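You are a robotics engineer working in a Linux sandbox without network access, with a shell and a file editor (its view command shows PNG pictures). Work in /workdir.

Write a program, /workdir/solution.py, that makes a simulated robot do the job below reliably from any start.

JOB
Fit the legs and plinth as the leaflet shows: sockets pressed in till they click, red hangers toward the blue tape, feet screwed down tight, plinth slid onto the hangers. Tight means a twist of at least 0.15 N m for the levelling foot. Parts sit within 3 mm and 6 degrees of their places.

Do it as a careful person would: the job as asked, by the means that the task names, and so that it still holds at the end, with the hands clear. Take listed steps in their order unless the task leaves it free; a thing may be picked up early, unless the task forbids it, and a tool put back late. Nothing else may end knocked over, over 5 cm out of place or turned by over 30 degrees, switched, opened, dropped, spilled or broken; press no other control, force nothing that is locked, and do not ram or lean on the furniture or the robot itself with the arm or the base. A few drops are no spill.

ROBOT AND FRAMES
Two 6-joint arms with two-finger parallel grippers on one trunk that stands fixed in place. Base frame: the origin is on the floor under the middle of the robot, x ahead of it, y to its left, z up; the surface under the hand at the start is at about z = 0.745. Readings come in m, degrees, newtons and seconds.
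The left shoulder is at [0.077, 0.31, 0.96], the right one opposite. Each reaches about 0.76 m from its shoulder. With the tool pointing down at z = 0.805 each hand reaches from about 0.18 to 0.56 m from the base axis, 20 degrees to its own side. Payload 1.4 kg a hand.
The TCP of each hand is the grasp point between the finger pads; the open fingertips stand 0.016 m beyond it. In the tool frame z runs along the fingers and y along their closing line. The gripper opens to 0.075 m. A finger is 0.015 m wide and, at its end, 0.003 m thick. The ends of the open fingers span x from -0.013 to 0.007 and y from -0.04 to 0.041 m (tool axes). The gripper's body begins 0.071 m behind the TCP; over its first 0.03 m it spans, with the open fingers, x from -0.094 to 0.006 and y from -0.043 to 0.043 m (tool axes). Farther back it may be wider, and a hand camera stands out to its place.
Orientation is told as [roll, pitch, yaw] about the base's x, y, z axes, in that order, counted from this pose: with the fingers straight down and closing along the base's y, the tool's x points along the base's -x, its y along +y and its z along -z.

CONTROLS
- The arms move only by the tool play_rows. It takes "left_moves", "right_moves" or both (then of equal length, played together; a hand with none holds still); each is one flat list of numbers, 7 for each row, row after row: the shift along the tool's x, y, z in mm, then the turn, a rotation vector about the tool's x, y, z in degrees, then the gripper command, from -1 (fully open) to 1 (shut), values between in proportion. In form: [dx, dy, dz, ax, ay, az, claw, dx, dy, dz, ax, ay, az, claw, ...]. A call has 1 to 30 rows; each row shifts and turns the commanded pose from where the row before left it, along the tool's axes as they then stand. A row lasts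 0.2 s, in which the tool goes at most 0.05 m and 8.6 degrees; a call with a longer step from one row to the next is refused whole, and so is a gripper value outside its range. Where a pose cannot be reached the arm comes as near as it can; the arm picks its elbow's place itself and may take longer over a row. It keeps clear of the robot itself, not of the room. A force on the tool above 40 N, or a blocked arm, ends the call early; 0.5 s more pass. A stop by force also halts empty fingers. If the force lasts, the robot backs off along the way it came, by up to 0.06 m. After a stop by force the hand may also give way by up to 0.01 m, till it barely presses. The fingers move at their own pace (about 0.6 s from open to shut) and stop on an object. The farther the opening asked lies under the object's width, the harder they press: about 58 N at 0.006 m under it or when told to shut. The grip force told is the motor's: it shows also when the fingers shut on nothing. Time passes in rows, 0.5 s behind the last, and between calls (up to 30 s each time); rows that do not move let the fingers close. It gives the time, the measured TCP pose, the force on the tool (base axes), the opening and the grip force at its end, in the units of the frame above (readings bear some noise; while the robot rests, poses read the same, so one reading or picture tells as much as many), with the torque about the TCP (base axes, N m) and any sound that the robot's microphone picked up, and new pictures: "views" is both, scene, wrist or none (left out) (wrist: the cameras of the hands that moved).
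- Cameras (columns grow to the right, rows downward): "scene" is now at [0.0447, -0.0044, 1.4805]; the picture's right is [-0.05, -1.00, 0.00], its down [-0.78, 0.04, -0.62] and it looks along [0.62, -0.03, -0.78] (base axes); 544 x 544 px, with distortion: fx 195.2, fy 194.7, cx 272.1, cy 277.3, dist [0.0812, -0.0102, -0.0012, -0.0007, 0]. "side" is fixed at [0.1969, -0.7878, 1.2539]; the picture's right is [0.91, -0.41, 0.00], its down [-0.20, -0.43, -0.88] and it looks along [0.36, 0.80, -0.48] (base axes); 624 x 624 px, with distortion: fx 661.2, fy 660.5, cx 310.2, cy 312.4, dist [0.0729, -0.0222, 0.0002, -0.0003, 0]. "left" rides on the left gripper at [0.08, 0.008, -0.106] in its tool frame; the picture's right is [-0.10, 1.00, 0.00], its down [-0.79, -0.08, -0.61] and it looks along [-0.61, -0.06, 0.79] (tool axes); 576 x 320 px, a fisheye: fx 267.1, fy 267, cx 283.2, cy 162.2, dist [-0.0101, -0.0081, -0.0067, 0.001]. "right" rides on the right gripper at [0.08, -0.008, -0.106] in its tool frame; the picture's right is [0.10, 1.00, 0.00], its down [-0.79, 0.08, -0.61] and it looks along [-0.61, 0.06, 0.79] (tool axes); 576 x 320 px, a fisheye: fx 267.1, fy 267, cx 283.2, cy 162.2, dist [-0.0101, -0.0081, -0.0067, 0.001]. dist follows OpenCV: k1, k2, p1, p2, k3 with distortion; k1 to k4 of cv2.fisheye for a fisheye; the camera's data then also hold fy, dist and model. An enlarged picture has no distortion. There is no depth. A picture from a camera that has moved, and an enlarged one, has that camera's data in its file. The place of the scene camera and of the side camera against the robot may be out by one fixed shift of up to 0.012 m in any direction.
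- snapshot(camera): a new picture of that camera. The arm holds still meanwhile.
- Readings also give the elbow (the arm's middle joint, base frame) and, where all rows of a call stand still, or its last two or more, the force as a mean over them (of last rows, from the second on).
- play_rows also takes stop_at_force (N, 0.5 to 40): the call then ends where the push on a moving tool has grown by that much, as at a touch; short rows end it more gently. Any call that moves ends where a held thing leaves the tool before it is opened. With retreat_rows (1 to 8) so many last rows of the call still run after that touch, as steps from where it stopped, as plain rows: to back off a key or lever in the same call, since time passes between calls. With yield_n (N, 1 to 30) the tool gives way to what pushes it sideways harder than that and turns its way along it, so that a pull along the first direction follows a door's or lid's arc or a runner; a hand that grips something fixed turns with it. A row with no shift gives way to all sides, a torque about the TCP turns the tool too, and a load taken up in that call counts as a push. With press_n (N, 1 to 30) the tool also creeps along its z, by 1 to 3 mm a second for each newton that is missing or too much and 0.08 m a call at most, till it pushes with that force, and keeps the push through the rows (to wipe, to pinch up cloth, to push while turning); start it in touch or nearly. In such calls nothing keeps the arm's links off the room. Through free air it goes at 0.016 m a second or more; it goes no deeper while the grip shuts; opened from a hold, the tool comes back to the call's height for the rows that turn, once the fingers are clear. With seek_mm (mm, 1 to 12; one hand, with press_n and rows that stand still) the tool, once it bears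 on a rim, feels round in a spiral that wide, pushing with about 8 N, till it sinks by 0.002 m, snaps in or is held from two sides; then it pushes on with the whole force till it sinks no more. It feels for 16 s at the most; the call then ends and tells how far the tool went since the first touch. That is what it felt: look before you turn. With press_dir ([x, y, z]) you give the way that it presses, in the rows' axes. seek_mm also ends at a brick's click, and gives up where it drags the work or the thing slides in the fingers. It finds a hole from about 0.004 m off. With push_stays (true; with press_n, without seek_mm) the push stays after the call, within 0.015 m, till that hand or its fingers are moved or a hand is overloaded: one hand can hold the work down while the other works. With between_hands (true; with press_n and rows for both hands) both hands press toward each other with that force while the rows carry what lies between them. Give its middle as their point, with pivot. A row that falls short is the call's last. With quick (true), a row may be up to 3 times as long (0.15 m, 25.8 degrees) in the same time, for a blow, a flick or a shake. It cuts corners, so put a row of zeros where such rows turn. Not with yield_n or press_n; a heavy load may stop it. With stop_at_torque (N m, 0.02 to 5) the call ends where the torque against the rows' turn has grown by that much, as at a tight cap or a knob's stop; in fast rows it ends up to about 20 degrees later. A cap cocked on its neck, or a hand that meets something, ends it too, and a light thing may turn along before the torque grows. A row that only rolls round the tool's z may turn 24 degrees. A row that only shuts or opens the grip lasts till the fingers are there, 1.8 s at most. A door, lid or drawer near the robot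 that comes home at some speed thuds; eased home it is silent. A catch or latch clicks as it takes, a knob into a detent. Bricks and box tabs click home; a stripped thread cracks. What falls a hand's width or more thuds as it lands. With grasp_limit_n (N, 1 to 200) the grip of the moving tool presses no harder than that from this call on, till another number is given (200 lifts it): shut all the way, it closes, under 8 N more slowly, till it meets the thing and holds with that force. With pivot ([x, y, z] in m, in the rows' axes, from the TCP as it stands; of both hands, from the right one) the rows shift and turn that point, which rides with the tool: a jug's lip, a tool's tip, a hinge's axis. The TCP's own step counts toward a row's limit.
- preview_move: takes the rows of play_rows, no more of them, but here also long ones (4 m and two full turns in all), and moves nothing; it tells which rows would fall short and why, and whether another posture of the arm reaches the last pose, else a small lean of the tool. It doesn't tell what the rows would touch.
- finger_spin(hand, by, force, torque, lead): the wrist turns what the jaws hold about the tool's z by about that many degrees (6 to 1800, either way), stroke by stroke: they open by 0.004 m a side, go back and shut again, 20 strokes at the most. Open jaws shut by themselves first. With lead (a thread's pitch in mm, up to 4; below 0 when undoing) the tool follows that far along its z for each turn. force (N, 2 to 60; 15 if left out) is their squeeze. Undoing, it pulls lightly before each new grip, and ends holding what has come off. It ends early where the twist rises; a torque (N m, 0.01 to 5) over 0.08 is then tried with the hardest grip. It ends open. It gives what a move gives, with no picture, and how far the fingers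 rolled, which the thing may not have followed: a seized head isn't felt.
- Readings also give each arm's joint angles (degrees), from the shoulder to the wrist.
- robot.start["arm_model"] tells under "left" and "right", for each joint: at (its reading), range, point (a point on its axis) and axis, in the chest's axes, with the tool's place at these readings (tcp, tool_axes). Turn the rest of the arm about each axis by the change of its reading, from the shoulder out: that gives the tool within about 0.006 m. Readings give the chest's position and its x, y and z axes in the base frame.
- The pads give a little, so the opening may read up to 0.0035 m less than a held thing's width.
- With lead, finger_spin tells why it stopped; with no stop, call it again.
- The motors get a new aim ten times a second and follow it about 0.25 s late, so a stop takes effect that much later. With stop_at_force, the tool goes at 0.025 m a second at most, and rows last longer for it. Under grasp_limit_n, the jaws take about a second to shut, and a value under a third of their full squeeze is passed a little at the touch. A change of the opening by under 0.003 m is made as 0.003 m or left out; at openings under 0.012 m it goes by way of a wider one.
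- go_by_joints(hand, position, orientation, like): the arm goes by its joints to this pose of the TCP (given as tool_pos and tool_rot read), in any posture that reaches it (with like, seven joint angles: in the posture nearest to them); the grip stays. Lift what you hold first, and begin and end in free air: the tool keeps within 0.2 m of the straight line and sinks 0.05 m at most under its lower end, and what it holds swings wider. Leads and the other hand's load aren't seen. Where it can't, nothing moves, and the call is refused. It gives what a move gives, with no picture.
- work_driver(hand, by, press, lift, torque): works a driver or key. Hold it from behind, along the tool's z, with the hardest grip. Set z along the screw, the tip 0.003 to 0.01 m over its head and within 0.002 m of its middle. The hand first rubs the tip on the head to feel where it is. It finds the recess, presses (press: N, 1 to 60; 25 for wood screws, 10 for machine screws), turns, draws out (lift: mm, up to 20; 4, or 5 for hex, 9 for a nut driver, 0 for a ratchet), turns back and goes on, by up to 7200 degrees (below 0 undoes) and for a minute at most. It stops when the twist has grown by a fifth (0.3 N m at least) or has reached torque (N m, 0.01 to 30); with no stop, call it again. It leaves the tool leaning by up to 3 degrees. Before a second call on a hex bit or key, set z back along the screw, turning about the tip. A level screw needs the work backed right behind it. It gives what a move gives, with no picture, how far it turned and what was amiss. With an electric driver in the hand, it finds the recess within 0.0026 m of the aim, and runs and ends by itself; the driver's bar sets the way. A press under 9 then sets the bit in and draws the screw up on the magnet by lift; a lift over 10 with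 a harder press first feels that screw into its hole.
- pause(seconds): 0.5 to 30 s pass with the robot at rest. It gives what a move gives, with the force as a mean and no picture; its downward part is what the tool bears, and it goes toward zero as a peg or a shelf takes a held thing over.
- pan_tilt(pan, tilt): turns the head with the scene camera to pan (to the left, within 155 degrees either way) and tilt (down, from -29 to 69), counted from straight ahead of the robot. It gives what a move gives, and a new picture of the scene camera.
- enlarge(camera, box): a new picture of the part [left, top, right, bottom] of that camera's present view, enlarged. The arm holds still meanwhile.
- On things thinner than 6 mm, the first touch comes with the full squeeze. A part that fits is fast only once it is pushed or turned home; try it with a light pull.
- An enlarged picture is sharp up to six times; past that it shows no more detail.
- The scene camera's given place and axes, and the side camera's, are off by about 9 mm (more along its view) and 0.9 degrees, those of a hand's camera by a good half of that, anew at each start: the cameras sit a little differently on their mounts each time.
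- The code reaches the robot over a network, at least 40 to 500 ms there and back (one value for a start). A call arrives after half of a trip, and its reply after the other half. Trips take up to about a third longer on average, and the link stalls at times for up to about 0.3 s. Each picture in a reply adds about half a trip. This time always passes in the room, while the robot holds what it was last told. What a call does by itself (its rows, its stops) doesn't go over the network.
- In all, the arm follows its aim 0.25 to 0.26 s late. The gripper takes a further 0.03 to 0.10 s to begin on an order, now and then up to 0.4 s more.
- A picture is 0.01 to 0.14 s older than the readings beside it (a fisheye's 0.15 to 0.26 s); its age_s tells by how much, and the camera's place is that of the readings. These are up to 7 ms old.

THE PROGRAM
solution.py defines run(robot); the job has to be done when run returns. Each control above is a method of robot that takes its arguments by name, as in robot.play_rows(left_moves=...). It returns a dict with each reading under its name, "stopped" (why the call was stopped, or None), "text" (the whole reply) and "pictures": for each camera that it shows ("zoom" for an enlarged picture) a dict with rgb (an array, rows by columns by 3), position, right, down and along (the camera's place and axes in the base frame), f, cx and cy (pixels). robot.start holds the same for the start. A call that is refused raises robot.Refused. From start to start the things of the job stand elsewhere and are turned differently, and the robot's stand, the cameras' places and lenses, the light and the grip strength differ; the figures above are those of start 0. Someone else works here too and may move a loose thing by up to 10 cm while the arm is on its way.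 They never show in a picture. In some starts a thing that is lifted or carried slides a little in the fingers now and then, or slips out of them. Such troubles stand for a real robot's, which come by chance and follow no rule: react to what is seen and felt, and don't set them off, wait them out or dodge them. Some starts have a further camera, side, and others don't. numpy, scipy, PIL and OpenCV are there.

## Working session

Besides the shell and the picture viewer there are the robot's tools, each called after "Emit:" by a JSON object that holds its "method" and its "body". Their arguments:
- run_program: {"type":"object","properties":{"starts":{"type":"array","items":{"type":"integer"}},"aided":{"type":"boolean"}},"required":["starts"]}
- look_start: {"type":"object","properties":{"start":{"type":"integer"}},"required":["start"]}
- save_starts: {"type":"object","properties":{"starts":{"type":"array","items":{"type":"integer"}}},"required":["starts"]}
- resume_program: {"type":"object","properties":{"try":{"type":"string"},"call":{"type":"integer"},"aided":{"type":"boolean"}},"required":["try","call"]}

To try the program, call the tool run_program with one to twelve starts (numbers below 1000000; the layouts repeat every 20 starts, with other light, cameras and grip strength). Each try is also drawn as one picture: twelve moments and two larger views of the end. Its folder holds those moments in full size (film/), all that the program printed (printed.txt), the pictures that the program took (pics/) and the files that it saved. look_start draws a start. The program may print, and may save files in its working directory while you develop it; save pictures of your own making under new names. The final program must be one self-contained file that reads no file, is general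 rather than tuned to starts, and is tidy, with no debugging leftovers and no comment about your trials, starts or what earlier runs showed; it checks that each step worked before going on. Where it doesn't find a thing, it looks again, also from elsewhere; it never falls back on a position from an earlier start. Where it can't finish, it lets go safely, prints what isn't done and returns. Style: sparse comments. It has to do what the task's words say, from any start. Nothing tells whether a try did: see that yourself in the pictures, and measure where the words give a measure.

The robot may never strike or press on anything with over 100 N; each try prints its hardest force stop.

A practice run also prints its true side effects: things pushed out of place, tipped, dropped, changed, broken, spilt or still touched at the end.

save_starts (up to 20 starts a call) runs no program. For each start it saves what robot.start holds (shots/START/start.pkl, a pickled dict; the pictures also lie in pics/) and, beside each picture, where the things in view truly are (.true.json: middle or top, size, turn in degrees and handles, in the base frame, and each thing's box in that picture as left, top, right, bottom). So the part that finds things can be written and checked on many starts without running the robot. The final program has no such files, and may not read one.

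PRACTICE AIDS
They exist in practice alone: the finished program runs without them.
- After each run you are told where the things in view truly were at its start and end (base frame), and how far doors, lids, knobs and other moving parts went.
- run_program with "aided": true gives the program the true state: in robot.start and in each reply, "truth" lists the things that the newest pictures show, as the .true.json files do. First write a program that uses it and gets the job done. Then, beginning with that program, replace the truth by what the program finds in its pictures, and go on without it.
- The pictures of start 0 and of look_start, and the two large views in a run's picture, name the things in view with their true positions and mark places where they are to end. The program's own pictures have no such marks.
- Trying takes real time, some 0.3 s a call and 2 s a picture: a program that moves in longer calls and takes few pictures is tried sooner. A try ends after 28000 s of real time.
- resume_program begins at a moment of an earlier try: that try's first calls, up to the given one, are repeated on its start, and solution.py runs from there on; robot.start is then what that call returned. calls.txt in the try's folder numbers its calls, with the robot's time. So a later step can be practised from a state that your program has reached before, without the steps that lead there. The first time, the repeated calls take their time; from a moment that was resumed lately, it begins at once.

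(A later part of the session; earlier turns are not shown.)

```bash
cd /workdir; cat src/f_scene.py src/e_kinds.py
```

```text
# ---------------------------------------------------------------- what is where on the bench

BENCH = (0.14, 0.9, -0.68, 0.68)
LEANING = [rot("y", tilt) for tilt in (18, 36, 56, 74, 125, 150)]


def mosaic(views, tint):
    """Views from one spot joined into one that looks straight down, 1 mm to a pixel, in the colours that `tint` gives for points."""
    x0, x1, y0, y1 = BENCH
    eye = views[0].T[:3, 3]
    xs, ys = np.arange(x1, x0, -MM, dtype=np.float32), np.arange(y1, y0, -MM, dtype=np.float32)
    P = np.stack(np.broadcast_arrays(xs[:, None], ys, np.float32(TRAY_Z)), -1)
    total, weights = np.zeros(P.shape, np.float32), np.full(P.shape[:2] + (1,), 1e-6, np.float32)
    coarse = P[::12, ::12].reshape(-1, 3)
    for view in views:
        u = view.project(coarse)
        shared = view.inside(u)
        if shared.sum() < 10:
            continue
        gain = np.nanmedian((tint(coarse[shared]) + 5) / (sample(cv2.blur(view.rgb, (5, 5)), u[shared][None])[0] + 5), axis=0)
        u = view.project(P)
        weight = np.clip(np.minimum(u, view.limit - u).min(-1, keepdims=True) / 30, 0, 1).astype(np.float32)**2
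        total += sample(view.rgb, u) * gain * weight
        weights += weight
    pic = {"rgb": total / weights, "f": (eye[2] - TRAY_Z) / MM, "cx": (y1 - eye[1]) / MM, "cy": (x1 - eye[0]) / MM}
    return View(pic, pose(np.array([[0, -1, 0], [-1, 0, 0], [0, 0, -1]]), eye))


def colours(rgb):
    """Masks of the colours that matter, with the floor and the leaflet taken as white."""
    rgb = cv2.GaussianBlur(rgb, (0, 0), 1.0)
    middle = rgb[::4, 300:-300:4].reshape(-1, 3)
    white = np.median(middle[middle[:, 2] >= np.percentile(middle[:, 2], 90)], axis=0)
    r, g, b = np.moveaxis(rgb / white + 0.04, 2, 0)
    most, least = np.maximum(np.maximum(r, g), b), np.minimum(np.minimum(r, g), b)
    wood = np.median((b / r)[(b < 0.8 * r) & (r > 0.3)])
    green, red = (g > 1.06 * r) & (g > 1.03 * b), (r > 1.4 * g) & (r - g > 3 * (g - b))
    grey = cv2.morphologyEx(np.uint8((b > (wood + 0.06) * r) & (b < 1.3 * r) & (most < 0.62) & ~green), cv2.MORPH_OPEN, np.ones((2, 2)))
    grey = (grey > 0) | (cv2.morphologyEx(grey, cv2.MORPH_CLOSE, np.ones((15, 15))) > 0) & (b < (wood - 0.05) * r) & ~red
    return {"white": (least > 0.86 * most) & (most > 0.6), "grey": grey, "red": red, "green": green, "blue": (b > 1.4 * r) & (b > 1.15 * g)}


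def silhouette(shape, T, view):
    """The rows and columns of the pixels that a shape covers."""
    outlines = [np.round(view.project(apply(T, corners))).astype(np.int32) for corners in shape.boxes]
    low, high = (np.clip(bound(np.concatenate(outlines), 0), -100, view.limit + 100) for bound in (np.min, np.max))
    patch = np.zeros((high - low + 1)[::-1], np.uint8)
    for o in outlines:
        cv2.fillConvexPoly(patch, cv2.convexHull(o - low), 1)
    rows, columns = np.nonzero(patch)
    return np.clip(rows + low[1], 0, view.limit[1]), np.clip(columns + low[0], 0, view.limit[0])


def blobs(mask, least):
    """The pixels (column, row) of each connected patch, the largest first."""
    _, labels, stats, _ = cv2.connectedComponentsWithStats(mask.astype(np.uint8))
    order = [i for i in np.argsort(-stats[:, cv2.CC_STAT_AREA]) if i and stats[i, cv2.CC_STAT_AREA] >= least]
    return [np.argwhere(labels == i)[:, ::-1] for i in order[:6]]


def heading(P):
    x, y = np.linalg.svd(P[:, :2] - P[:, :2].mean(0), full_matrices=False)[2][0]
    return math.degrees(math.atan2(y, x))


def tilts(kind, T, degrees=14):
    c = apply(T, kind.shape.middle) / MM
    return [about(rot(axis, side * degrees), c) @ T for axis in "xy" for side in (1, -1)]


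def deeper(guesses, view, step, steps=(0, -1, 1)):
    """Each guess also nearer to the camera and farther from it."""
    return [moved(T, unit(T[:3, 3] - view.T[:3, 3]) * step * i) for T in guesses for i in steps]


def right_way_round(kind, T, view, blockers):
    """Tells a post's brass end from its plain one, and the plinth's clip side from its front, by colour."""
    def tint(F, points, way):
        P = apply(F, np.array(points) * MM)
        P = P[view.inside(view.project(P)) & ~covered(P, view.T, blockers)]
        if len(P) > 5 and unit(view.T[:3, 3] - P.mean(0)) @ F[:3, :3] @ way > 0.2:
            return sample(view.rgb, view.project(P)[None])[0].T + 8
        return None

    if kind not in (POST, PLINTH):
        return T
    other = T @ (about(rot("y", 180), (0, 0, 39)) if kind is POST else about(rot("z", 180), (0, 8, 0)))
    votes = 0
    for F, vote in ((T, 1), (other, -1)):
        if kind is POST:
            ring = tint(F, np.c_[circle(9.4, n=16), np.full(16, 78)], UP)
            if ring is not None:
                votes += vote if np.percentile(ring[0] / ring[2], 60) > 1.4 else -vote
        else:
            clips, face = (tint(F, list(itertools.product(xs, [y], range(27, 48, 4))), [0, -1, 0])
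                           for xs, y in (((-99, -95, -75, -71, 71, 75, 95, 99), -8.3), ((-50, -40, 40, 50), 0)))
            if clips is not None and face is not None:
                votes += vote if np.percentile(clips[1] / clips[0], 40) < np.median(face[1] / face[0]) - 0.07 else -vote
    return other if votes < 0 else T


def off_axis(kind, T, seat, view):
    """How far a part is from its seat. Its distance from the camera is uncertain, so it is slid toward the seat's axis."""
    middle = apply(T, kind.shape.middle)
    ray, miss = unit(middle - view.T[:3, 3]), middle - apply(seat, kind.shape.middle)
    return miss - ray * np.clip(ray[:2] @ miss[:2] / (ray[:2] @ ray[:2] + 0.03), -5 * MM, 5 * MM)


class Scene:
    def __init__(self, robot):
        self.robot, self.places = robot, places()
        self.forget()

    def forget(self):
        self.fix, self.loose = np.eye(4), []
        self.board = self.tray = self.leaflet = self.view = self.masks = None

    @property
    def fitted(self):
        return [place.thing for place in self.places if place.thing]

    @property
    def things(self):
        return self.loose + self.fitted + [t for t in (self.board, self.tray, self.leaflet) if t]

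    def move_board(self, T):
        self.board.T = moved(level(T), UP * (BOARD_Z - T[2, 3]))
        for thing in self.fitted:
            thing.T = self.board.T @ thing.place.at

    def assembly(self, without=None):
        """The floor with all that is fitted to it, as one shape."""
        whole = Shape(0)
        whole.add(BOARD.shape, np.eye(4))
        for thing in self.fitted:
            if thing is not without:
                whole.add(thing.kind.shape, thing.place.at)
        return whole.done()

    def ground(self, P):
        z = np.full(len(P), TABLE_Z)
        for thing, half, top in ((self.tray, (0.151, 0.416), TRAY_Z), (self.board, (0.129, 0.115), BOARD_Z)):
            if thing:
                z[(np.abs(apply(inv(thing.T), P)[:, :2]) < half).all(1)] = top
        return z

    def grounded(self, shape, T, way=-UP):
        """T moved along `way` till the shape touches what lies under it."""
        for _ in range(2):
            P = apply(T, shape.corners)
            T = moved(T, way * (P[:, 2] - self.ground(P)).min() / -way[2])
        return T

    def settled(self, kind, T):
        """T turned into the nearest way of lying flat, if that is near."""
        ups = np.array([(rest @ same)[2, :3] for rest in kind.rests for same in kind.same]) @ T[:3, :3].T
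        up = ups[ups[:, 2].argmax()]
        if angle(up, UP) > 9:
            return T
        upright = pose(turn(unit(np.cross(up, UP)) * math.radians(angle(up, UP))))
        return self.grounded(kind.shape, about(upright, apply(T, kind.shape.middle) / MM) @ T)

    def overview(self):
        plain = self.robot.snapshot(camera="scene")["pictures"]["scene"]
        area = BENCH if self.tray is None else (self.tray.T[0, 3] - 0.24, min(BENCH[1], self.tray.T[0, 3] + 0.33),
                                                self.tray.T[1, 3] - 0.6, self.tray.T[1, 3] + 0.6)
        u = pixels(plain, apply(inv(camera_pose(plain)), list(itertools.product(area[:2], area[2:], (TABLE_Z, 0.84)))))
        low, span, side = u.min(0), np.ptp(u, axis=0), 0.56 * plain["f"]
        counts = np.ceil(span / (0.92 * side)).astype(int)
        tiles = []
        for index in np.ndindex(*counts):
            middle = np.clip(low + span * (np.array(index) + 0.5) / counts, side / 2, np.array(plain["rgb"].shape[1::-1]) - side / 2)
            box = [int(b) for b in (*(middle - side / 2), *(middle + side / 2))]
            tiles.append(self.robot.enlarge(camera="scene", box=box)["pictures"]["zoom"])
        return mosaic([View(tile, camera_pose(tile)) for tile in tiles],
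                      lambda P: sample(np.float32(plain["rgb"]), pixels(plain, apply(inv(camera_pose(plain)), P))[None])[0])

    def survey(self):
        """Finds everything anew. The arms have to be out of the way."""
        self.view = view = self.overview()
        given, view.T = view.T, self.fix @ view.T
        masks = self.masks = colours(view.rgb)
        self.find_board(view, masks["blue"])
        if self.tray is None:
            self.find_tray(view)
            self.fix = view.T @ inv(given)
            self.find_board(view, masks["blue"])
            self.find_leaflet(view, masks["white"])
        self.check_places(view)
        before, self.loose = self.loose, []
        self.find_parts(view, self.searched(view), before)

    def find_more(self, close, hand):
        """Adds the missing parts that show in a view from a hand."""
        def plain(P):
            near = np.linalg.norm(P - close.T[:3, 3], axis=1) < 0.36
            near[near] = ~covered(P[near], close.T, [(*hand[:2], 5 * MM)])
            return near

        view = mosaic([close], lambda P: np.where(plain(P)[:, None], sample(self.view.rgb, self.view.project(P)[None])[0], np.nan))
        free = self.searched(view)
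        free[free] = plain(view.on_plane(np.argwhere(free)[:, ::-1], TRAY_Z))
        self.masks = colours(np.where(free[..., None], view.rgb, self.view.rgb))
        self.find_parts(view, free, (), [hand], 0.72)

    def find_board(self, view, blue):
        guesses = [self.board.T] if self.board else []
        for tape in blobs(blue, 700)[:2]:
            P = view.on_plane(tape, BOARD_Z)
            guesses += [pose(rot("z", heading(P) + back), P.mean(0)) @ shift(y=-0.1146) for back in (0, 180)]
        found = Fit(None)
        if guesses:
            found = search(self.assembly(), deeper(guesses, view, 12 * MM), [view], spread([20, 20, 8], [0.3, 0.3, 3]), (), 0.02, 6)
        if not found.good(0.55):
            raise Trouble("the floor is not to be seen")
        self.board = self.board or Thing(BOARD, found.T)
        self.move_board(moved(found.T, (view.T[:3, 3] - found.T[:3, 3]) * (BOARD_Z - found.T[2, 3]) / (view.T[2, 3] - found.T[2, 3])))
        self.board_fit = found

    def find_tray(self, view):
        """The tray is large and level, so it also shows how the scene camera truly stands."""
        view.T = raised(view.T, BOARD_Z - self.board_fit.T[2, 3])
        guesses = [pose(rot("z", yaw), [*self.board.T[:2, 3], TRAY_Z]) for yaw in np.arange(-8, 8.1, 0.8)]
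        blockers = [self.board.blocker(8 * MM)]
        found = search(TRAY.shape, guesses, [view], spread(20, 1.5), blockers, 0.13, 5)
        found = fit(TRAY.shape, found.T, [view], spread(20, 1.5), blockers)
        if not found.good(0.4):
            raise Trouble("the tray is not to be seen")
        self.tray = Thing(TRAY, pose(level(found.T), [*found.T[:2, 3], TRAY_Z]))
        view.T = self.tray.T @ inv(found.T) @ view.T
        self.tray_fit = found  #DBG

    def find_leaflet(self, view, white):
        white[silhouette(BOARD.shape, self.board.T, view)] = False
        sheet = np.zeros(white.shape, np.uint8)
        for blob in blobs(cv2.morphologyEx(np.uint8(white), cv2.MORPH_OPEN, np.ones((4, 4))), 1500):
            x, y, _ = apply(inv(self.tray.T), view.on_plane(blob.mean(0), TRAY_Z))
            if x > 0.16 and abs(y) < 0.32:
                sheet[blob[:, 1], blob[:, 0]] = 1
        cv2.fillConvexPoly(sheet, cv2.convexHull(np.argwhere(sheet)[:, ::-1].astype(np.int32).reshape(-1, 1, 2)), 1)
        pic = {"rgb": np.repeat(sheet[..., None] * 200, 3, 2), "f": view.f, "cx": view.centre[0], "cy": view.centre[1]}
        P = view.on_plane(np.argwhere(sheet)[::20, ::-1], TABLE_Z)
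        low = P[P[:, 0] < P[:, 0].min() + 0.09]
        guesses = [pose(rot("z", yaw) @ rot("y", -60), [P[:, 0].min() + 0.01, (low[:, 1].min() + low[:, 1].max()) / 2, TABLE_Z])
                   for yaw in range(-12, 13)]
        outline, prior = [View(pic, view.T)], spread([20, 20, 0.5], [0.1, 0.3, 3])
        found = search(LEAFLET.shape, guesses, outline, prior, (), 0.04, 6)
        found = fit(LEAFLET.shape, found.T, outline, prior, reaches=(24, 16, 12, 8, 4, 3))
        self.leaflet = Thing(LEAFLET, found.T)
        self.leaflet_fit = found  #DBG

    def check_places(self, view):
        """Gives up the places whose parts have gone from them, and takes on parts that have been left at theirs."""
        for place in reversed(self.places):
            if place.thing and not any(other.thing and other.base is place for other in self.places):
                blockers = [thing.blocker() for thing in self.fitted if thing is not place.thing]
                found = search(place.kind.shape, [place.thing.T], [view], spread(3, 2), blockers, 5 * MM)
                log("  still", place.kind.name, found.support, found.count)  #DBG
                if found.count > 40 and found.support < 0.45:
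                    place.clear()
        for place in self.places:
            if place.tries and not place.thing and (place.base is None or place.base.thing):
                kind, seat = place.kind, self.board.T @ place.T
                guesses = [raised(seat, z) for z in np.linspace(0, TOUCH[kind], 12)]
                found = search(kind.shape, guesses, [view], spread(1.5, 2), [thing.blocker() for thing in self.fitted], 2 * MM)
                miss = off_axis(kind, found.T, seat, view)
                colour = self.masks[kind.colour][silhouette(kind.shape, found.T, view)].mean()
                log("  left?", kind.name, found.support, found.count, miss / MM, colour)  #DBG
                if found.good(0.72, 40) and size(miss[:2]) < 3 * MM and miss[2] < TOUCH[kind] - 1 * MM and colour > 0.4:
                    place.fill(Thing(kind, found.T), miss[2])
        self.move_board(self.board.T)

    def agreement(self, kind, T, view, free):
        """How well a part at T covers its colour, and no more."""
        mask, patch = self.masks[kind.colour], silhouette(kind.shape, T, view)
        if not free[patch].any():
            return 0.0
        window = tuple(slice(max(0, i.min() - 6), i.max() + 7) for i in patch)
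        inside = np.zeros(mask[window].shape, np.uint8)
        inside[patch[0] - window[0].start, patch[1] - window[1].start] = 1
        band = cv2.dilate(inside, np.ones((11, 11))) > cv2.dilate(inside, np.ones((3, 3)))
        return mask[patch][free[patch]].mean() * min(1, 2.5 * free[patch].mean()) * (1 - (mask & free)[window][band].mean())

    def examine(self, kind, T, view, free, blockers):
        """Fits a part near T that lies on the bench, perhaps tilted on an edge."""
        prior, best = spread([10, 10, 1], 6), Fit(T)
        for start in [T] + tilts(kind, T):
            for reaches in ((6, 4, 3), (3, 2, 2)):
                start = self.grounded(kind.shape, start, unit(apply(start, kind.shape.middle) - view.T[:3, 3]))
                if reaches[0] > 3:
                    start = slide(kind.shape, start, view, blockers, 8)[1]
                found = fit(kind.shape, start, [view], prior, blockers, reaches=reaches)
                start = right_way_round(kind, found.T, view, blockers)
            found.merit = found.support * (found.count > 24) * self.agreement(kind, found.T, view, free)**0.5
            best = max(best, found, key=lambda f: f.merit)
            if not 0.4 < best.merit < 0.9:
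                break
        return best

    def sightings(self, kind, view, free, rests, blockers):
        """Fits of a part, lying in one of the given ways, wherever its colour shows."""
        mask = cv2.morphologyEx(np.uint8(self.masks[kind.colour] & free), cv2.MORPH_OPEN, np.ones((3, 3) if kind is HANGER else (9, 9)))
        if kind is PLINTH:
            groups = [(blob.mean(0), [rot("z", heading(view.on_plane(blob, TRAY_Z)) + d) @ rest
                                      for d in np.arange(-12, 13, 1.5) for rest in rests]) for blob in blobs(mask, 1500)]
        else:
            turns = [T for rest in rests for T in kind.lying(rest, 15)]
            dense = cv2.blur(np.float32(mask), (18, 18))[::20, ::20] > (0.25 if kind is HANGER else 0.45)
            groups = [(cell[::-1] * 20, turns) for cell in np.argwhere(dense)]
        slid = []
        for u, turns in groups[::-1][:150]:
            way, tries = unit(view.rays(u)), []
            for T in turns:
                T = self.grounded(kind.shape, moved(T, view.on_plane(u, 0.78) - apply(T, kind.shape.middle)), way)
                tries.append(slide(kind.shape, T, view, blockers[-1:], 30 if kind is PLINTH else 14))
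            slid += [(score * self.agreement(kind, T, view, free), T) for score, T in sorted(tries, key=lambda s: -s[0])[:5]]
        chosen = []
        for _, T in sorted(slid, key=lambda s: -s[0]):
            gaps = [size(apply(T, kind.shape.middle) - apply(other, kind.shape.middle)) for other in chosen]
            if len(chosen) < 4 + 4 * self.missing(kind) and np.sum(np.less(gaps, 15 * MM)) < 3:
                chosen.append(T)
        return [self.examine(kind, T, view, free, blockers) for T in chosen]

    def searched(self, view):
        """The pixels in which parts are looked for: on the tray or near it, and not on what is known."""
        rows, columns = np.indices(view.rgb.shape[:2], np.float32)
        P = view.on_plane(np.stack([columns, rows], -1), TRAY_Z)
        x, y, _ = np.moveaxis(apply(inv(self.tray.T), P), 2, 0)
        free = (x > -0.2) & (x < 0.36) & (np.abs(y) < 0.58) & (cv2.erode(view.rgb.max(2), np.ones((9, 9))) > 0)
        x, y, _ = np.moveaxis(apply(inv(level(self.leaflet.T)), P), 2, 0)
        free &= (x < 0.02) | (np.abs(y) > 0.215)
        free[silhouette(LEAFLET.shape, self.leaflet.T @ shift(x=0.1), view)] = False
        for thing in self.fitted + self.loose:
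            free[silhouette(thing.kind.shape, thing.T, view)] = False
        return free

    def find_parts(self, view, free, before, screens=(), doubtful=0.5):
        for stage, least in (("as before", 0.76), ("as usual", 0.76), ("lying", 0.76), ("any way", doubtful)):
            late = stage in ("lying", "any way")
            blockers = [thing.blocker() for thing in (self.loose + self.fitted if late else []) + [self.leaflet]] + list(screens)
            found = []
            for kind in (k for k in PARTS if self.missing(k)):
                if stage == "as before":
                    fits = [self.examine(kind, thing.T, view, free, blockers) for thing in before if thing.kind is kind]
                else:
                    rests = {"as usual": kind.rests[:1], "lying": kind.rests, "any way": kind.rests + LEANING}[stage]
                    fits = self.sightings(kind, view, free, rests, blockers)
                found += [(kind, f) for f in fits]
            for kind, f in sorted(found, key=lambda c: -c[1].merit * c[1].count**0.1):
                merit = f.support * self.agreement(kind, f.T, view, free)**0.5
                thing = Thing(kind, f.T)
                if self.missing(kind) and f.count > 24 and merit > least and all(size(t.middle - thing.middle) > 15 * MM for t in self.loose):
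                    self.loose.append(thing)
                    thing.info = (stage, f.support, merit)  #DBG
                    free[silhouette(kind.shape, f.T, view)] = False
        self.free = free  #DBG

    def missing(self, kind):
        return kind.number - sum(thing.kind is kind for thing in self.things)


# ---------------------------------------------------------------- the kinds of things

def about(T, point):
    """The turn T made about a point (mm) instead of the origin."""
    p = np.array(point) * MM
    return pose(None, p) @ T @ pose(None, -p)


class Kind:
    """bulk: boxes x0, x1, y0, y1, z0, z1, rounded upright edges (mm). rests: how it can lie, the usual way first.
    same: turns that leave it as it is."""

    def __init__(self, name, shape, bulk, number=1, colour=None, rests=(), same=(np.eye(4),)):
        self.name, self.shape, self.number, self.colour = name, shape, number, colour
        self.rests, self.same = list(rests), np.array(same)
        bulk = np.array(bulk, float) * MM
        self.boxes = [(np.mean(b[:6].reshape(3, 2), 1), np.diff(b[:6].reshape(3, 2))[:, 0] / 2 - [b[6], b[6], 0], b[6])
                      for b in bulk]

    def lying(self, rest, step):
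        """All the different ways of lying as `rest` does, at yaw steps of about `step` degrees."""
        upright = abs(rest[2, 2]) > 0.99
        period = 360 / len(self.same) if upright and self.same[-1][2, 2] > 0 else 360
        return [rot("z", yaw) @ rest for yaw in np.arange(0, period, step)]


def spun(n):
    return [rot("z", 360 * i / n) for i in range(n)]


SOCKET = Kind("socket", socket_shape(), [(-25, 25, -25, 25, -10, 3.9, 0), (-17.25, 17.25, -17.25, 17.25, 0, 25.8, 0)], 4, "grey",
              [np.eye(4), rot("y", 109.5), rot("y", 180)], spun(4))
POST = Kind("post", post_shape(), [(-13, 13, -13, 13, 0, 78, 0)], 4, "grey",
            [np.eye(4), rot("y", 90), rot("y", 180)], spun(4))
HANGER = Kind("hanger", hanger_shape(), [(-17.45, 17.45, -17.45, 17.45, 0, 16, 0), (-13.8, 13.8, 17, 32.8, 0, 16, 0)], 2, "red",
              [np.eye(4), rot("y", 90), rot("x", 90), rot("x", -90)], [np.eye(4), about(rot("y", 180), (0, 0, 8))])
FOOT = Kind("foot", foot_shape(), [(-21.2, 21.2, -21.2, 21.2, 14, 28.8, 21.2), (-7.5, 7.5, -7.5, 7.5, 0, 14, 7.5)], 4, "grey",
            [np.eye(4), rot("y", 45), rot("y", 90), rot("y", 180)], spun(24))
PLINTH = Kind("plinth", plinth_shape(), [(-134, 134, 0, 16, 0, 88, 0), (67, 103, -8.3, 0, 22, 50, 0), (-103, -67, -8.3, 0, 22, 50, 0)],
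              1, "green", [np.eye(4), rot("x", 90), rot("x", -90)])
PARTS = (SOCKET, POST, HANGER, FOOT, PLINTH)
BOARD = Kind("floor", board_shape(), [(-134, 134, -120, 120, -20, 0, 0)])
TRAY = tray_shape()
TRAY = Kind("tray", TRAY, [(*np.c_[c.min(0), c.max(0)].ravel() / MM, 0) for c in TRAY.boxes])
LEAFLET = Kind("leaflet", leaflet_shape(), [(0, 300, -210, 210, -5, 0, 0)])
TRUNK = Kind("trunk", None, [(-200, 168, -600, 600, 0, 875, 0), (-6, 138, 231, 375, 0, 1020, 72), (-6, 138, -375, -231, 0, 1020, 72)])
# How high over its seat each part first touches, and where it waits while the place is looked at.
TOUCH = {SOCKET: 10 * MM, POST: 21.9 * MM, HANGER: 56.1 * MM, FOOT: 14.8 * MM, PLINTH: 19.5 * MM}
WAITING = {kind: shift(0, 14 * MM, z + 12 * MM) if kind is PLINTH else shift(z=z + 25 * MM) for kind, z in TOUCH.items()}


def nearest_alike(kind, T, like):
    """Of the poses that are all one to the part at T, that nearest to `like`."""
    if kind is FOOT:
        axis = np.cross(like[:3, 2], T[:3, 2])
        return pose(turn(unit(axis) * math.radians(angle(like[:3, 2], T[:3, 2]))) @ like[:3, :3], T[:3, 3])
    return max(T @ kind.same, key=lambda F: np.trace(F[:3, :3] @ like[:3, :3].T))


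class Thing:
    def __init__(self, kind, T):
        self.kind, self.T, self.place = kind, T, None

    @property
    def middle(self):
        return apply(self.T, self.kind.shape.middle)

    def blocker(self, grow=0.5 * MM):
        return self.kind.shape.solids, self.T, grow


class Place:
    """Where a part belongs (T) and where it has got to (at), in the floor's axes, and what it goes onto."""

    def __init__(self, kind, seat, z, base=None):
        self.kind, self.T, self.base = kind, shift(*np.r_[seat, z] * MM), base
        self.thing, self.at, self.done, self.tries = None, self.T, False, 0

    @property
    def height(self):
        return self.at[2, 3] - self.T[2, 3]

    def fill(self, thing, height):
        self.thing, self.at, thing.place = thing, raised(self.T, max(0, height)), self

    def clear(self):
        self.thing.place = None
        self.thing, self.at, self.done = None, self.T, False


def places():
    sockets = [Place(SOCKET, seat, 0) for seat in SEATS]
    posts = [Place(POST, seat, 3.9, socket) for seat, socket in zip(SEATS, sockets)]
    hangers = [Place(HANGER, seat, 25.8, post) for seat, post in zip(SEATS[:2], posts)]
    feet = [Place(FOOT, seat, 67.1, post) for seat, post in zip(SEATS, posts)]
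    return sockets + posts + hangers + feet + [Place(PLINTH, (0, 85.35), 0)]
```

```bash
cd /workdir; ls runs | tr '\n' ' ' | fold -w 200 | tail -5; grep -h "detour" runs/020_*/log.txt runs/021_*/log.txt runs/022_*/log.txt runs/023_*/log.txt 2>/dev/null | head -30; grep -c "" runs/020_*/log.txt; grep -h "TROUBLE" runs/020_*/log.txt | sed 's/^ *[0-9.]* *[0-9.]* *//' | cut -c1-90 | sort | uniq -c; cat src/d_arm.py; cat exp/e15.py exp/e12.py
```

```text
6_start31 007_start32 007_start33 007_start34 007_start35 007_start36 007_start37 007_start38 007_start39 008_start0 009_start41 009_start42 009_start43 009_start44 009_start55 009_start8 010_start18 
011_start18 012_start10 012_start13 012_start17 012_start18 013_start10 013_start18 013_start6 014_start0 014_start15 014_start19 014_start2 014_start3 014_start6 015_start15 016_start63 016_start64 0
16_start66 016_start69 016_start78 016_start79 017_start100 017_start101 017_start103 017_start104 017_start107 017_start108 017_start115 017_start118 018_start0 018_start1 018_start2 018_start3 019_s
tart11 020_start105 020_start106 020_start111 020_start112 020_start114 020_start116 020_start119 020_start120 020_start121 020_start123 020_start127 020_start128 021_start127 021_start141 021_start14
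3 021_start144 021_start145 021_start147 021_start149 021_start152 021_start161 021_start181 023_start127 023_start141 023_start143 023_start144 023_start147 023_start149 023_start152 023_start181 [381 713]   detour 7.47 4
[64 149]   detour 13.44 3
[141 237]   detour 3.38 4
[121 223]   detour 30.57 7
[164 305]   detour 21.33 6
[189 359]   detour 11.87 0
runs/020_start105/log.txt:53
runs/020_start106/log.txt:569
runs/020_start111/log.txt:586
runs/020_start112/log.txt:566
runs/020_start114/log.txt:56
runs/020_start116/log.txt:587
runs/020_start119/log.txt:566
runs/020_start120/log.txt:582
runs/020_start121/log.txt:281
runs/020_start123/log.txt:637
runs/020_start127/log.txt:676
runs/020_start128/log.txt:660
      1 [1137 2109] TROUBLE the plinth is not where it was
      1 [1151 2124] TROUBLE no plinth can be brought to its place
      1 [1163 2147] TROUBLE no plinth can be brought to its place
      1 [1180 2173] TROUBLE no plinth can be brought to its place
      1 [1197 2200] TROUBLE no plinth can be brought to its place
      1 [1214 2226] TROUBLE no plinth can be brought to its place
      1 [1231 2252] TROUBLE no plinth can be brought to its place
      1 [1248 2278] TROUBLE no plinth can be brought to its place
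      1 [1265 2304] TROUBLE no plinth can be brought to its place
      1 [191 310] TROUBLE the socket is not where it was
      1 [423 885] TROUBLE no post can be brought to its place
      1 [440 923] TROUBLE no post can be brought to its place
      1 [457 952] TROUBLE no post can be brought to its place
      1 [474 982] TROUBLE no post can be brought to its place
      1 [489 984] TROUBLE the arm cannot get there
      1 [491 1010] TROUBLE no post can be brought to its place
      1 [508 1038] TROUBLE no post can be brought to its place
      1 [525 1067] TROUBLE no post can be brought to its place
      1 [542 1097] TROUBLE no post can be brought to its place
      1 [559 1125] TROUBLE no post can be brought to its place


# ---------------------------------------------------------------- the arms

SIDE = {"left": 1, "right": -1}
DOWN = np.diag([-1.0, 1, -1, 1])
UPPER_ARM, FOREARM, WRIST_LINK, WRIST_TO_TCP = 0.264, (0.245, 0.06), 0.074, (0.044, 0, 0.1663)
JOINT_LOW, JOINT_HIGH = np.array([-140, -88, 24, -88, -88, -118]), np.array([140, 118, 170, 88, 88, 118])
STIFFNESS = np.array([80, 80, 80, 9.5, 9.5, 9.5])
# Joint offsets and sag (degrees), base shift (mm), tool shift (mm) and tool turn (degrees).
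ERROR_SPREAD = np.array([2, 0.7, 0.7, 2.5, 2.5, 3] + [0.01, 0.2, 0.3, 0.7, 0.7, 0.7] + [12, 12, 3] + [1] * 3 + [0.4] * 3)


def pointing(p, yaw=0.0, lean=0.0, cant=0.0):
    """A tool pose that points down, leaning its tip forward by `lean` and leftward by `cant`."""
    return pose(rot("z", yaw) @ rot("y", -lean) @ rot("x", cant) @ DOWN, p)


def links(hand, q):
    """The frames of the six joints, and the tool's."""
    steps = (shift(0.06, 0.3 * SIDE[hand], 0.96) @ rot("z", q[0]), shift(0.02) @ rot("y", q[1]),
             shift(z=UPPER_ARM) @ rot("y", q[2] - 90), shift(FOREARM[0], 0, FOREARM[1]) @ rot("y", q[3] - 90),
             shift(z=-WRIST_LINK) @ rot("x", q[4]), DOWN @ rot("z", q[5]), shift(*WRIST_TO_TCP))
    return list(itertools.accumulate(steps, np.matmul))


def joints(hand, T):
    """Joint angles for one tool pose or a stack of them; beyond reach the elbow is straight."""
    x, y, z, p = (T[..., :3, i] for i in range(4))
    w = p - T[..., :3, :3] @ WRIST_TO_TCP - [0.06, 0.3 * SIDE[hand], 0.96]
    azimuth = np.arctan2(w[..., 1], w[..., 0])
    c, s = np.cos(azimuth), np.sin(azimuth)
    across = [v[..., 1] * c - v[..., 0] * s for v in (x, y, z)]
    lean = np.arctan2(z[..., 0] * c + z[..., 1] * s, -z[..., 2])
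    out = np.hypot(w[..., 0], w[..., 1]) - 0.02 - WRIST_LINK * np.sin(lean)
    up = w[..., 2] + WRIST_LINK * np.cos(lean)
    a, b, d = UPPER_ARM, math.hypot(*FOREARM), np.hypot(out, up)
    shoulder = np.arctan2(out, up) - np.arccos(np.clip((a * a + d * d - b * b) / (2 * a * d), -1, 1))
    elbow = math.atan2(FOREARM[1], FOREARM[0]) + np.arccos(np.clip((d * d - a * a - b * b) / (2 * a * b), -1, 1))
    return np.degrees(np.stack([azimuth, shoulder, elbow, math.pi - lean - shoulder - elbow,
                                np.arcsin(np.clip(across[2], -1, 1)), np.arctan2(across[0], across[1])], -1))


def joint_axes(frames):
    return np.array([F[:3, i] for F, i in zip(frames, (2, 1, 1, 1, 0, 2))]), np.array([F[:3, 3] for F in frames[:6]])


def torques(frames, force, at, twist=(0, 0, 0)):
    """What each joint has to give for a force through a point of the tool, and a twist."""
    axes, points = joint_axes(frames)
    return (axes * (np.cross(apply(frames[6], at) - points, force) + twist)).sum(1)


def slack(q):
    """Degrees to the nearest joint limit."""
    return np.minimum(q - JOINT_LOW, JOINT_HIGH - q).min(-1)


def line(A, B, step=30 * MM, degrees=7):
    x = offset(A, B)
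    n = max(1, math.ceil(max(size(x[:3]) / step, math.degrees(size(x[3:])) / degrees)))
    return [nudged(A, x * (i + 1) / n) for i in range(n)]


def swing(hand, A, B, degrees=7.5):
    """Poses that lead from A to B by the joints, so that none is out of reach."""
    a, b = joints(hand, A), joints(hand, B)
    return [links(hand, a + (b - a) * t)[6] for t in np.linspace(0, 1, 2 + int(np.abs(b - a).max() / degrees))[1:-1]] + [B]


def opening(width):
    return float(np.clip(1 - width / 0.0375, -1, 1))


class Arm:
    """One arm. Poses are true ones in the room unless they are called read or ordered."""

    def __init__(self, robot, hand):
        self.robot, self.hand, self.claw = robot, hand, -1.0
        self.heard, self.adrift = "", False
        self.errors, self.sightings = np.zeros(len(ERROR_SPREAD)), []
        self.note(robot.start)
        self.ordered, self.lens = self.read, robot.start["pictures"][hand]
        self.mount = inv(self.read) @ camera_pose(self.lens)

    def note(self, reply):
        R = Rotation.from_euler("xyz", reply[self.hand + "_tool_rot"], degrees=True).as_matrix()
        self.read = pose(R, reply[self.hand + "_tool_pos"]) @ DOWN
        self.width, self.reply = reply[self.hand + "_width"], reply
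        self.heard += reply.get("heard") or ""
        self.force = np.array(reply.get(self.hand + "_mean force", reply[self.hand + "_ft_force"]))  #DBG

    def true(self, read, errors=None):
        e = self.errors if errors is None else errors
        q = joints(self.hand, read)
        frames = links(self.hand, q)
        lever = torques(frames, UP, (-0.04, 0, -0.11))
        bent = links(self.hand, q + e[:6] + e[6:12] * lever * 10)[6]
        return moved(nudged(read, offset(frames[6], bent)), e[12:15] * MM) @ pose(turn(np.radians(e[18:])), e[15:18] * MM)

    def aim(self, T):
        """The reading at which the tool truly is at T."""
        read = T
        for _ in range(3):
            read = nudged(read, offset(self.true(read), T))
        return read

    @property
    def pose(self):
        return self.true(self.read)

    def learn(self, seen, known):
        """Refines the errors from a thing whose pose is known and has just been seen."""
        self.sightings.append((self.read, known @ inv(seen) @ self.pose))
        scatter = np.r_[[1.2 * MM] * 3, np.radians([0.3] * 3)]

        def misses(x):
            return np.concatenate([x] + [offset(self.true(read, x * ERROR_SPREAD), T) / scatter
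                                         for read, T in self.sightings])

        best = least_squares(misses, self.errors / ERROR_SPREAD, loss="soft_l1", f_scale=2, max_nfev=12)
        self.errors = best.x * ERROR_SPREAD

    def look(self, points):
        return enlarged(self.robot, self.hand, self.lens, self.pose @ self.mount, points, 190)

    def blocker(self):
        return hand_solids(self.width), self.pose, 1 * MM

    def play(self, orders, **options):
        """Runs through ordered poses, one a row. Returns why it stopped, if it did."""
        orders, stop = [T for A, B in zip([self.ordered] + orders, orders) for T in line(A, B, 48 * MM, 8.4)], None
        for i in range(0, len(orders), 30):
            rows = []
            for T in orders[i:i + 30]:
                step, self.ordered = inv(self.ordered) @ T, T
                rows += [*step[:3, 3] / MM, *np.degrees(turn_of(step)), self.claw]
            reply = self.robot.play_rows(**{self.hand + "_moves": [float(v) for v in rows]}, **options)
            self.note(reply)
            stop = reply["stopped"] or ("out of reach" if "out of reach" in reply["text"] else None)
            if stop:
                break
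        if stop or self.adrift:
            self.rest()
        return stop

    def rest(self):
        """Orders the pose that is read: after a stop it is not known what the robot holds to."""
        self.ordered = self.read
        euler = Rotation.from_matrix((self.read @ DOWN)[:3, :3]).as_euler("xyz", degrees=True)
        try:
            self.note(self.robot.go_by_joints(hand=self.hand, position=self.read[:3, 3].tolist(), orientation=euler.tolist(),
                                              like=self.reply[self.hand + "_joint angles"]))
            self.adrift = bool(self.reply["stopped"])
        except self.robot.Refused:
            log("      ! rest refused", traceback.format_exc()[-150:])  #DBG
            self.adrift = True

    def pushing(self, order, force, at=(0, 0, 0), twist=(0, 0, 0)):
        """The order under which the soft joints, held at `order`, give just this force and twist."""
        q = joints(self.hand, order)
        return links(self.hand, q + np.degrees(torques(links(self.hand, q), force, at, twist) / STIFFNESS))[6]

    def settle(self, T, tolerance=1.0 * MM, tries=3):
        """Works off what the soft joints leave between the reading and T."""
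        goal = self.aim(T)
        for _ in range(tries):
            miss = offset(self.read, goal)
            if size(miss[:3]) < tolerance and size(miss[3:]) < 12 * tolerance:
                break
            self.play(line(self.ordered, nudged(self.ordered, miss)))

    def grip(self, width, **options):
        self.claw = opening(width)
        self.play([self.ordered] * 3, **options)


LIMIT=1250
def _truth(tag,word='short'):
    r=CUR['r'].snapshot(camera='scene');t=[t for t in r.get('truth',[]) if word in t['name']]
    log('   TRUTH',tag,[(np.round(np.array(x['centre'])*1000),x['tilt'],x['yaw']) for x in t]);return t
def _to_spot(job,t,dice,goals=None,most=30):
    b=job.plan.bulk(t);goals=goals or job.plan.spots(PLINTH,PLINTH.lying(np.eye(4),30),b)
    for k in dice.permutation(len(goals)):
        job.plan.vary(4);m=job.plan.route(t,[goals[k]],b,False);m.last=False
        if m.cost<most: return m
def _recover(job):
    s=job.scene
    for _ in range(6):
        job.plan.vary(0);t=[t for t in s.loose if t.kind is PLINTH]
        if not t: log('NOT FOUND');job.look_again(PLINTH);continue
        t=t[0]
        if t.T[2,2]>.95: return True
        try:
            if t.T[2,1]>.9: job.stand_up(t)
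            else:
                b=job.plan.bulk(t);m=job.plan.route(t,job.plan.spots(PLINTH,PLINTH.lying(np.eye(4),30),b),b,False,[T for r in PLINTH.rests for T in PLINTH.lying(r,30)]);m.last=False
                if m.cost==np.inf: log('NO ROUTE');return False
                job.carry_out(m)
            _truth('after')
        except Trouble as e: log('TROUBLE',e);_truth('trouble');job.let_go();job.survey()
        else:
            if t.T[2,2]>.95: job.survey()
    return False
_plain=Job.work
def _work15(job):
    dice=np.random.default_rng(int(CUR['r'].start['left_tool_pos'][0]*1e4));s=job.scene
    if any('post' in t['name'] and t['centre'][0]>.74 for t in CUR['r'].start['truth']): return _plain(job)
    job.prepare(0)
    t=s.loose[dice.integers(len(s.loose))];s.loose.remove(t);log('HIDE',t.kind.name,t.T[:3,3])
    hide=Thing(t.kind,t.T);_bulk=Planner.bulk
    def bulk(p,*w):
        b=_bulk(p,*w);b.boxes+=Bulk([hide]).boxes;return b
    Planner.bulk=bulk;_loc=job.locate;_kept=[u for u in s.loose if u.kind is t.kind];_lo=job.look_out
    job.look_out=lambda u,arms:u not in _kept and _lo(u,arms)
    try: job.look_again(t.kind)
    except Exception: log('TROUBLE',traceback.format_exc())
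    Planner.bulk=_bulk;job.look_out=_lo
    log('REFOUND',s.missing(t.kind),[(u.kind.name,mmdeg(offset(t.T,nearest_alike(t.kind,u.T,t.T)))) for u in s.loose[-1:] if u.kind is t.kind]);job.survey()
    side=dice.choice([1,-1])
    for i in range(30):
        t=[t for t in s.loose if t.kind is PLINTH][0]
        if i%3<2:
            m=_to_spot(job,t,dice)
            if not m: log('NO SPOT');break
            try: job.carry_out(m)
            except Trouble as e: log('TROUBLE',e);_truth('trouble');job.let_go();job.survey();_recover(job);continue
            _truth('released')
            if i%3: job.park(job.arm);_truth('parked')
            continue
        side=-side;b=job.plan.bulk(t);good=[];keep=t.T;job.plan.vary(0)
        for U,c in job.plan.spots(PLINTH,PLINTH.lying(np.eye(4),30),b):
            t.T=T=s.grounded(PLINTH.shape,U@shift(y=0 if side>0 else .016)@rot('x',90*side)@shift(y=0 if side>0 else -.016))
            if b.gap(apply(T,PLINTH.shape.points),over=.757)>.002 and (job.plan.scoop(t).cost<40 if side>0 else job.plan.grips[PLINTH].rate(T,b).min()<40): good.append((U,c))
        t.T=keep;m=good and _to_spot(job,t,dice,good)
        if not m: log('NO DROP SPOT',side,len(good));continue
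        if not job.fetch(m): continue
        U=raised(m.goal,.015)@rot('x',17*side);job.travel(lifted(job.arm,raised(U,.02)@inv(job.H)));job.glide(U@inv(job.H));job.held=None;job.arm.grip(.075)
        job.glide(raised(job.arm.pose,.06));log('DROPPED',side);job.survey();_truth('dropped')
        if not _recover(job): log('FAILED');break
Job.work=_work15


_work=Job.work
def _work2(job):
    _work(job);s=job.scene;log('DONE',[int(p.done) for p in s.places])
    if not STRIP or not all(p.done for p in s.places[10:14]) or int(CUR['r'].clock)%2: return
    place=s.places[12];foot=place.thing;arm,G,span=job.plan.stroke(foot);foot.T=pose(None,foot.T[:3,3])
    job.hover(Move(0,arm,foot,G=G,width=.0424));B,view=job.look_at(place);T=pose(None,(B@place.at)[:3,3]);job.glide(T@G,10*MM);arm.settle(T@G,1.5*MM,2)
    arm.grip(0,grasp_limit_n=200);r0=arm.read;arm.heard=''
    for tw in (.3,.3,.5,.5,.7,.7,.9,.9,1.1,1.1,1.4,1.4,1.7,1.7):
        arm.play(line(arm.ordered,arm.pushing(arm.read,-UP*18,inv(G)[:3,3],-UP*tw),12*MM,2));log('  strip',tw,mmdeg(offset(r0,arm.read))[5],arm.reply[arm.hand+'_ft_torque'],arm.heard)
    job.open(foot,.0424);log('yaw',yaw_of(B),yaw_of(job.look_at(place)[0]));job.survey()
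STRIP=False
Job.work=_work2
LIMIT=3600
```

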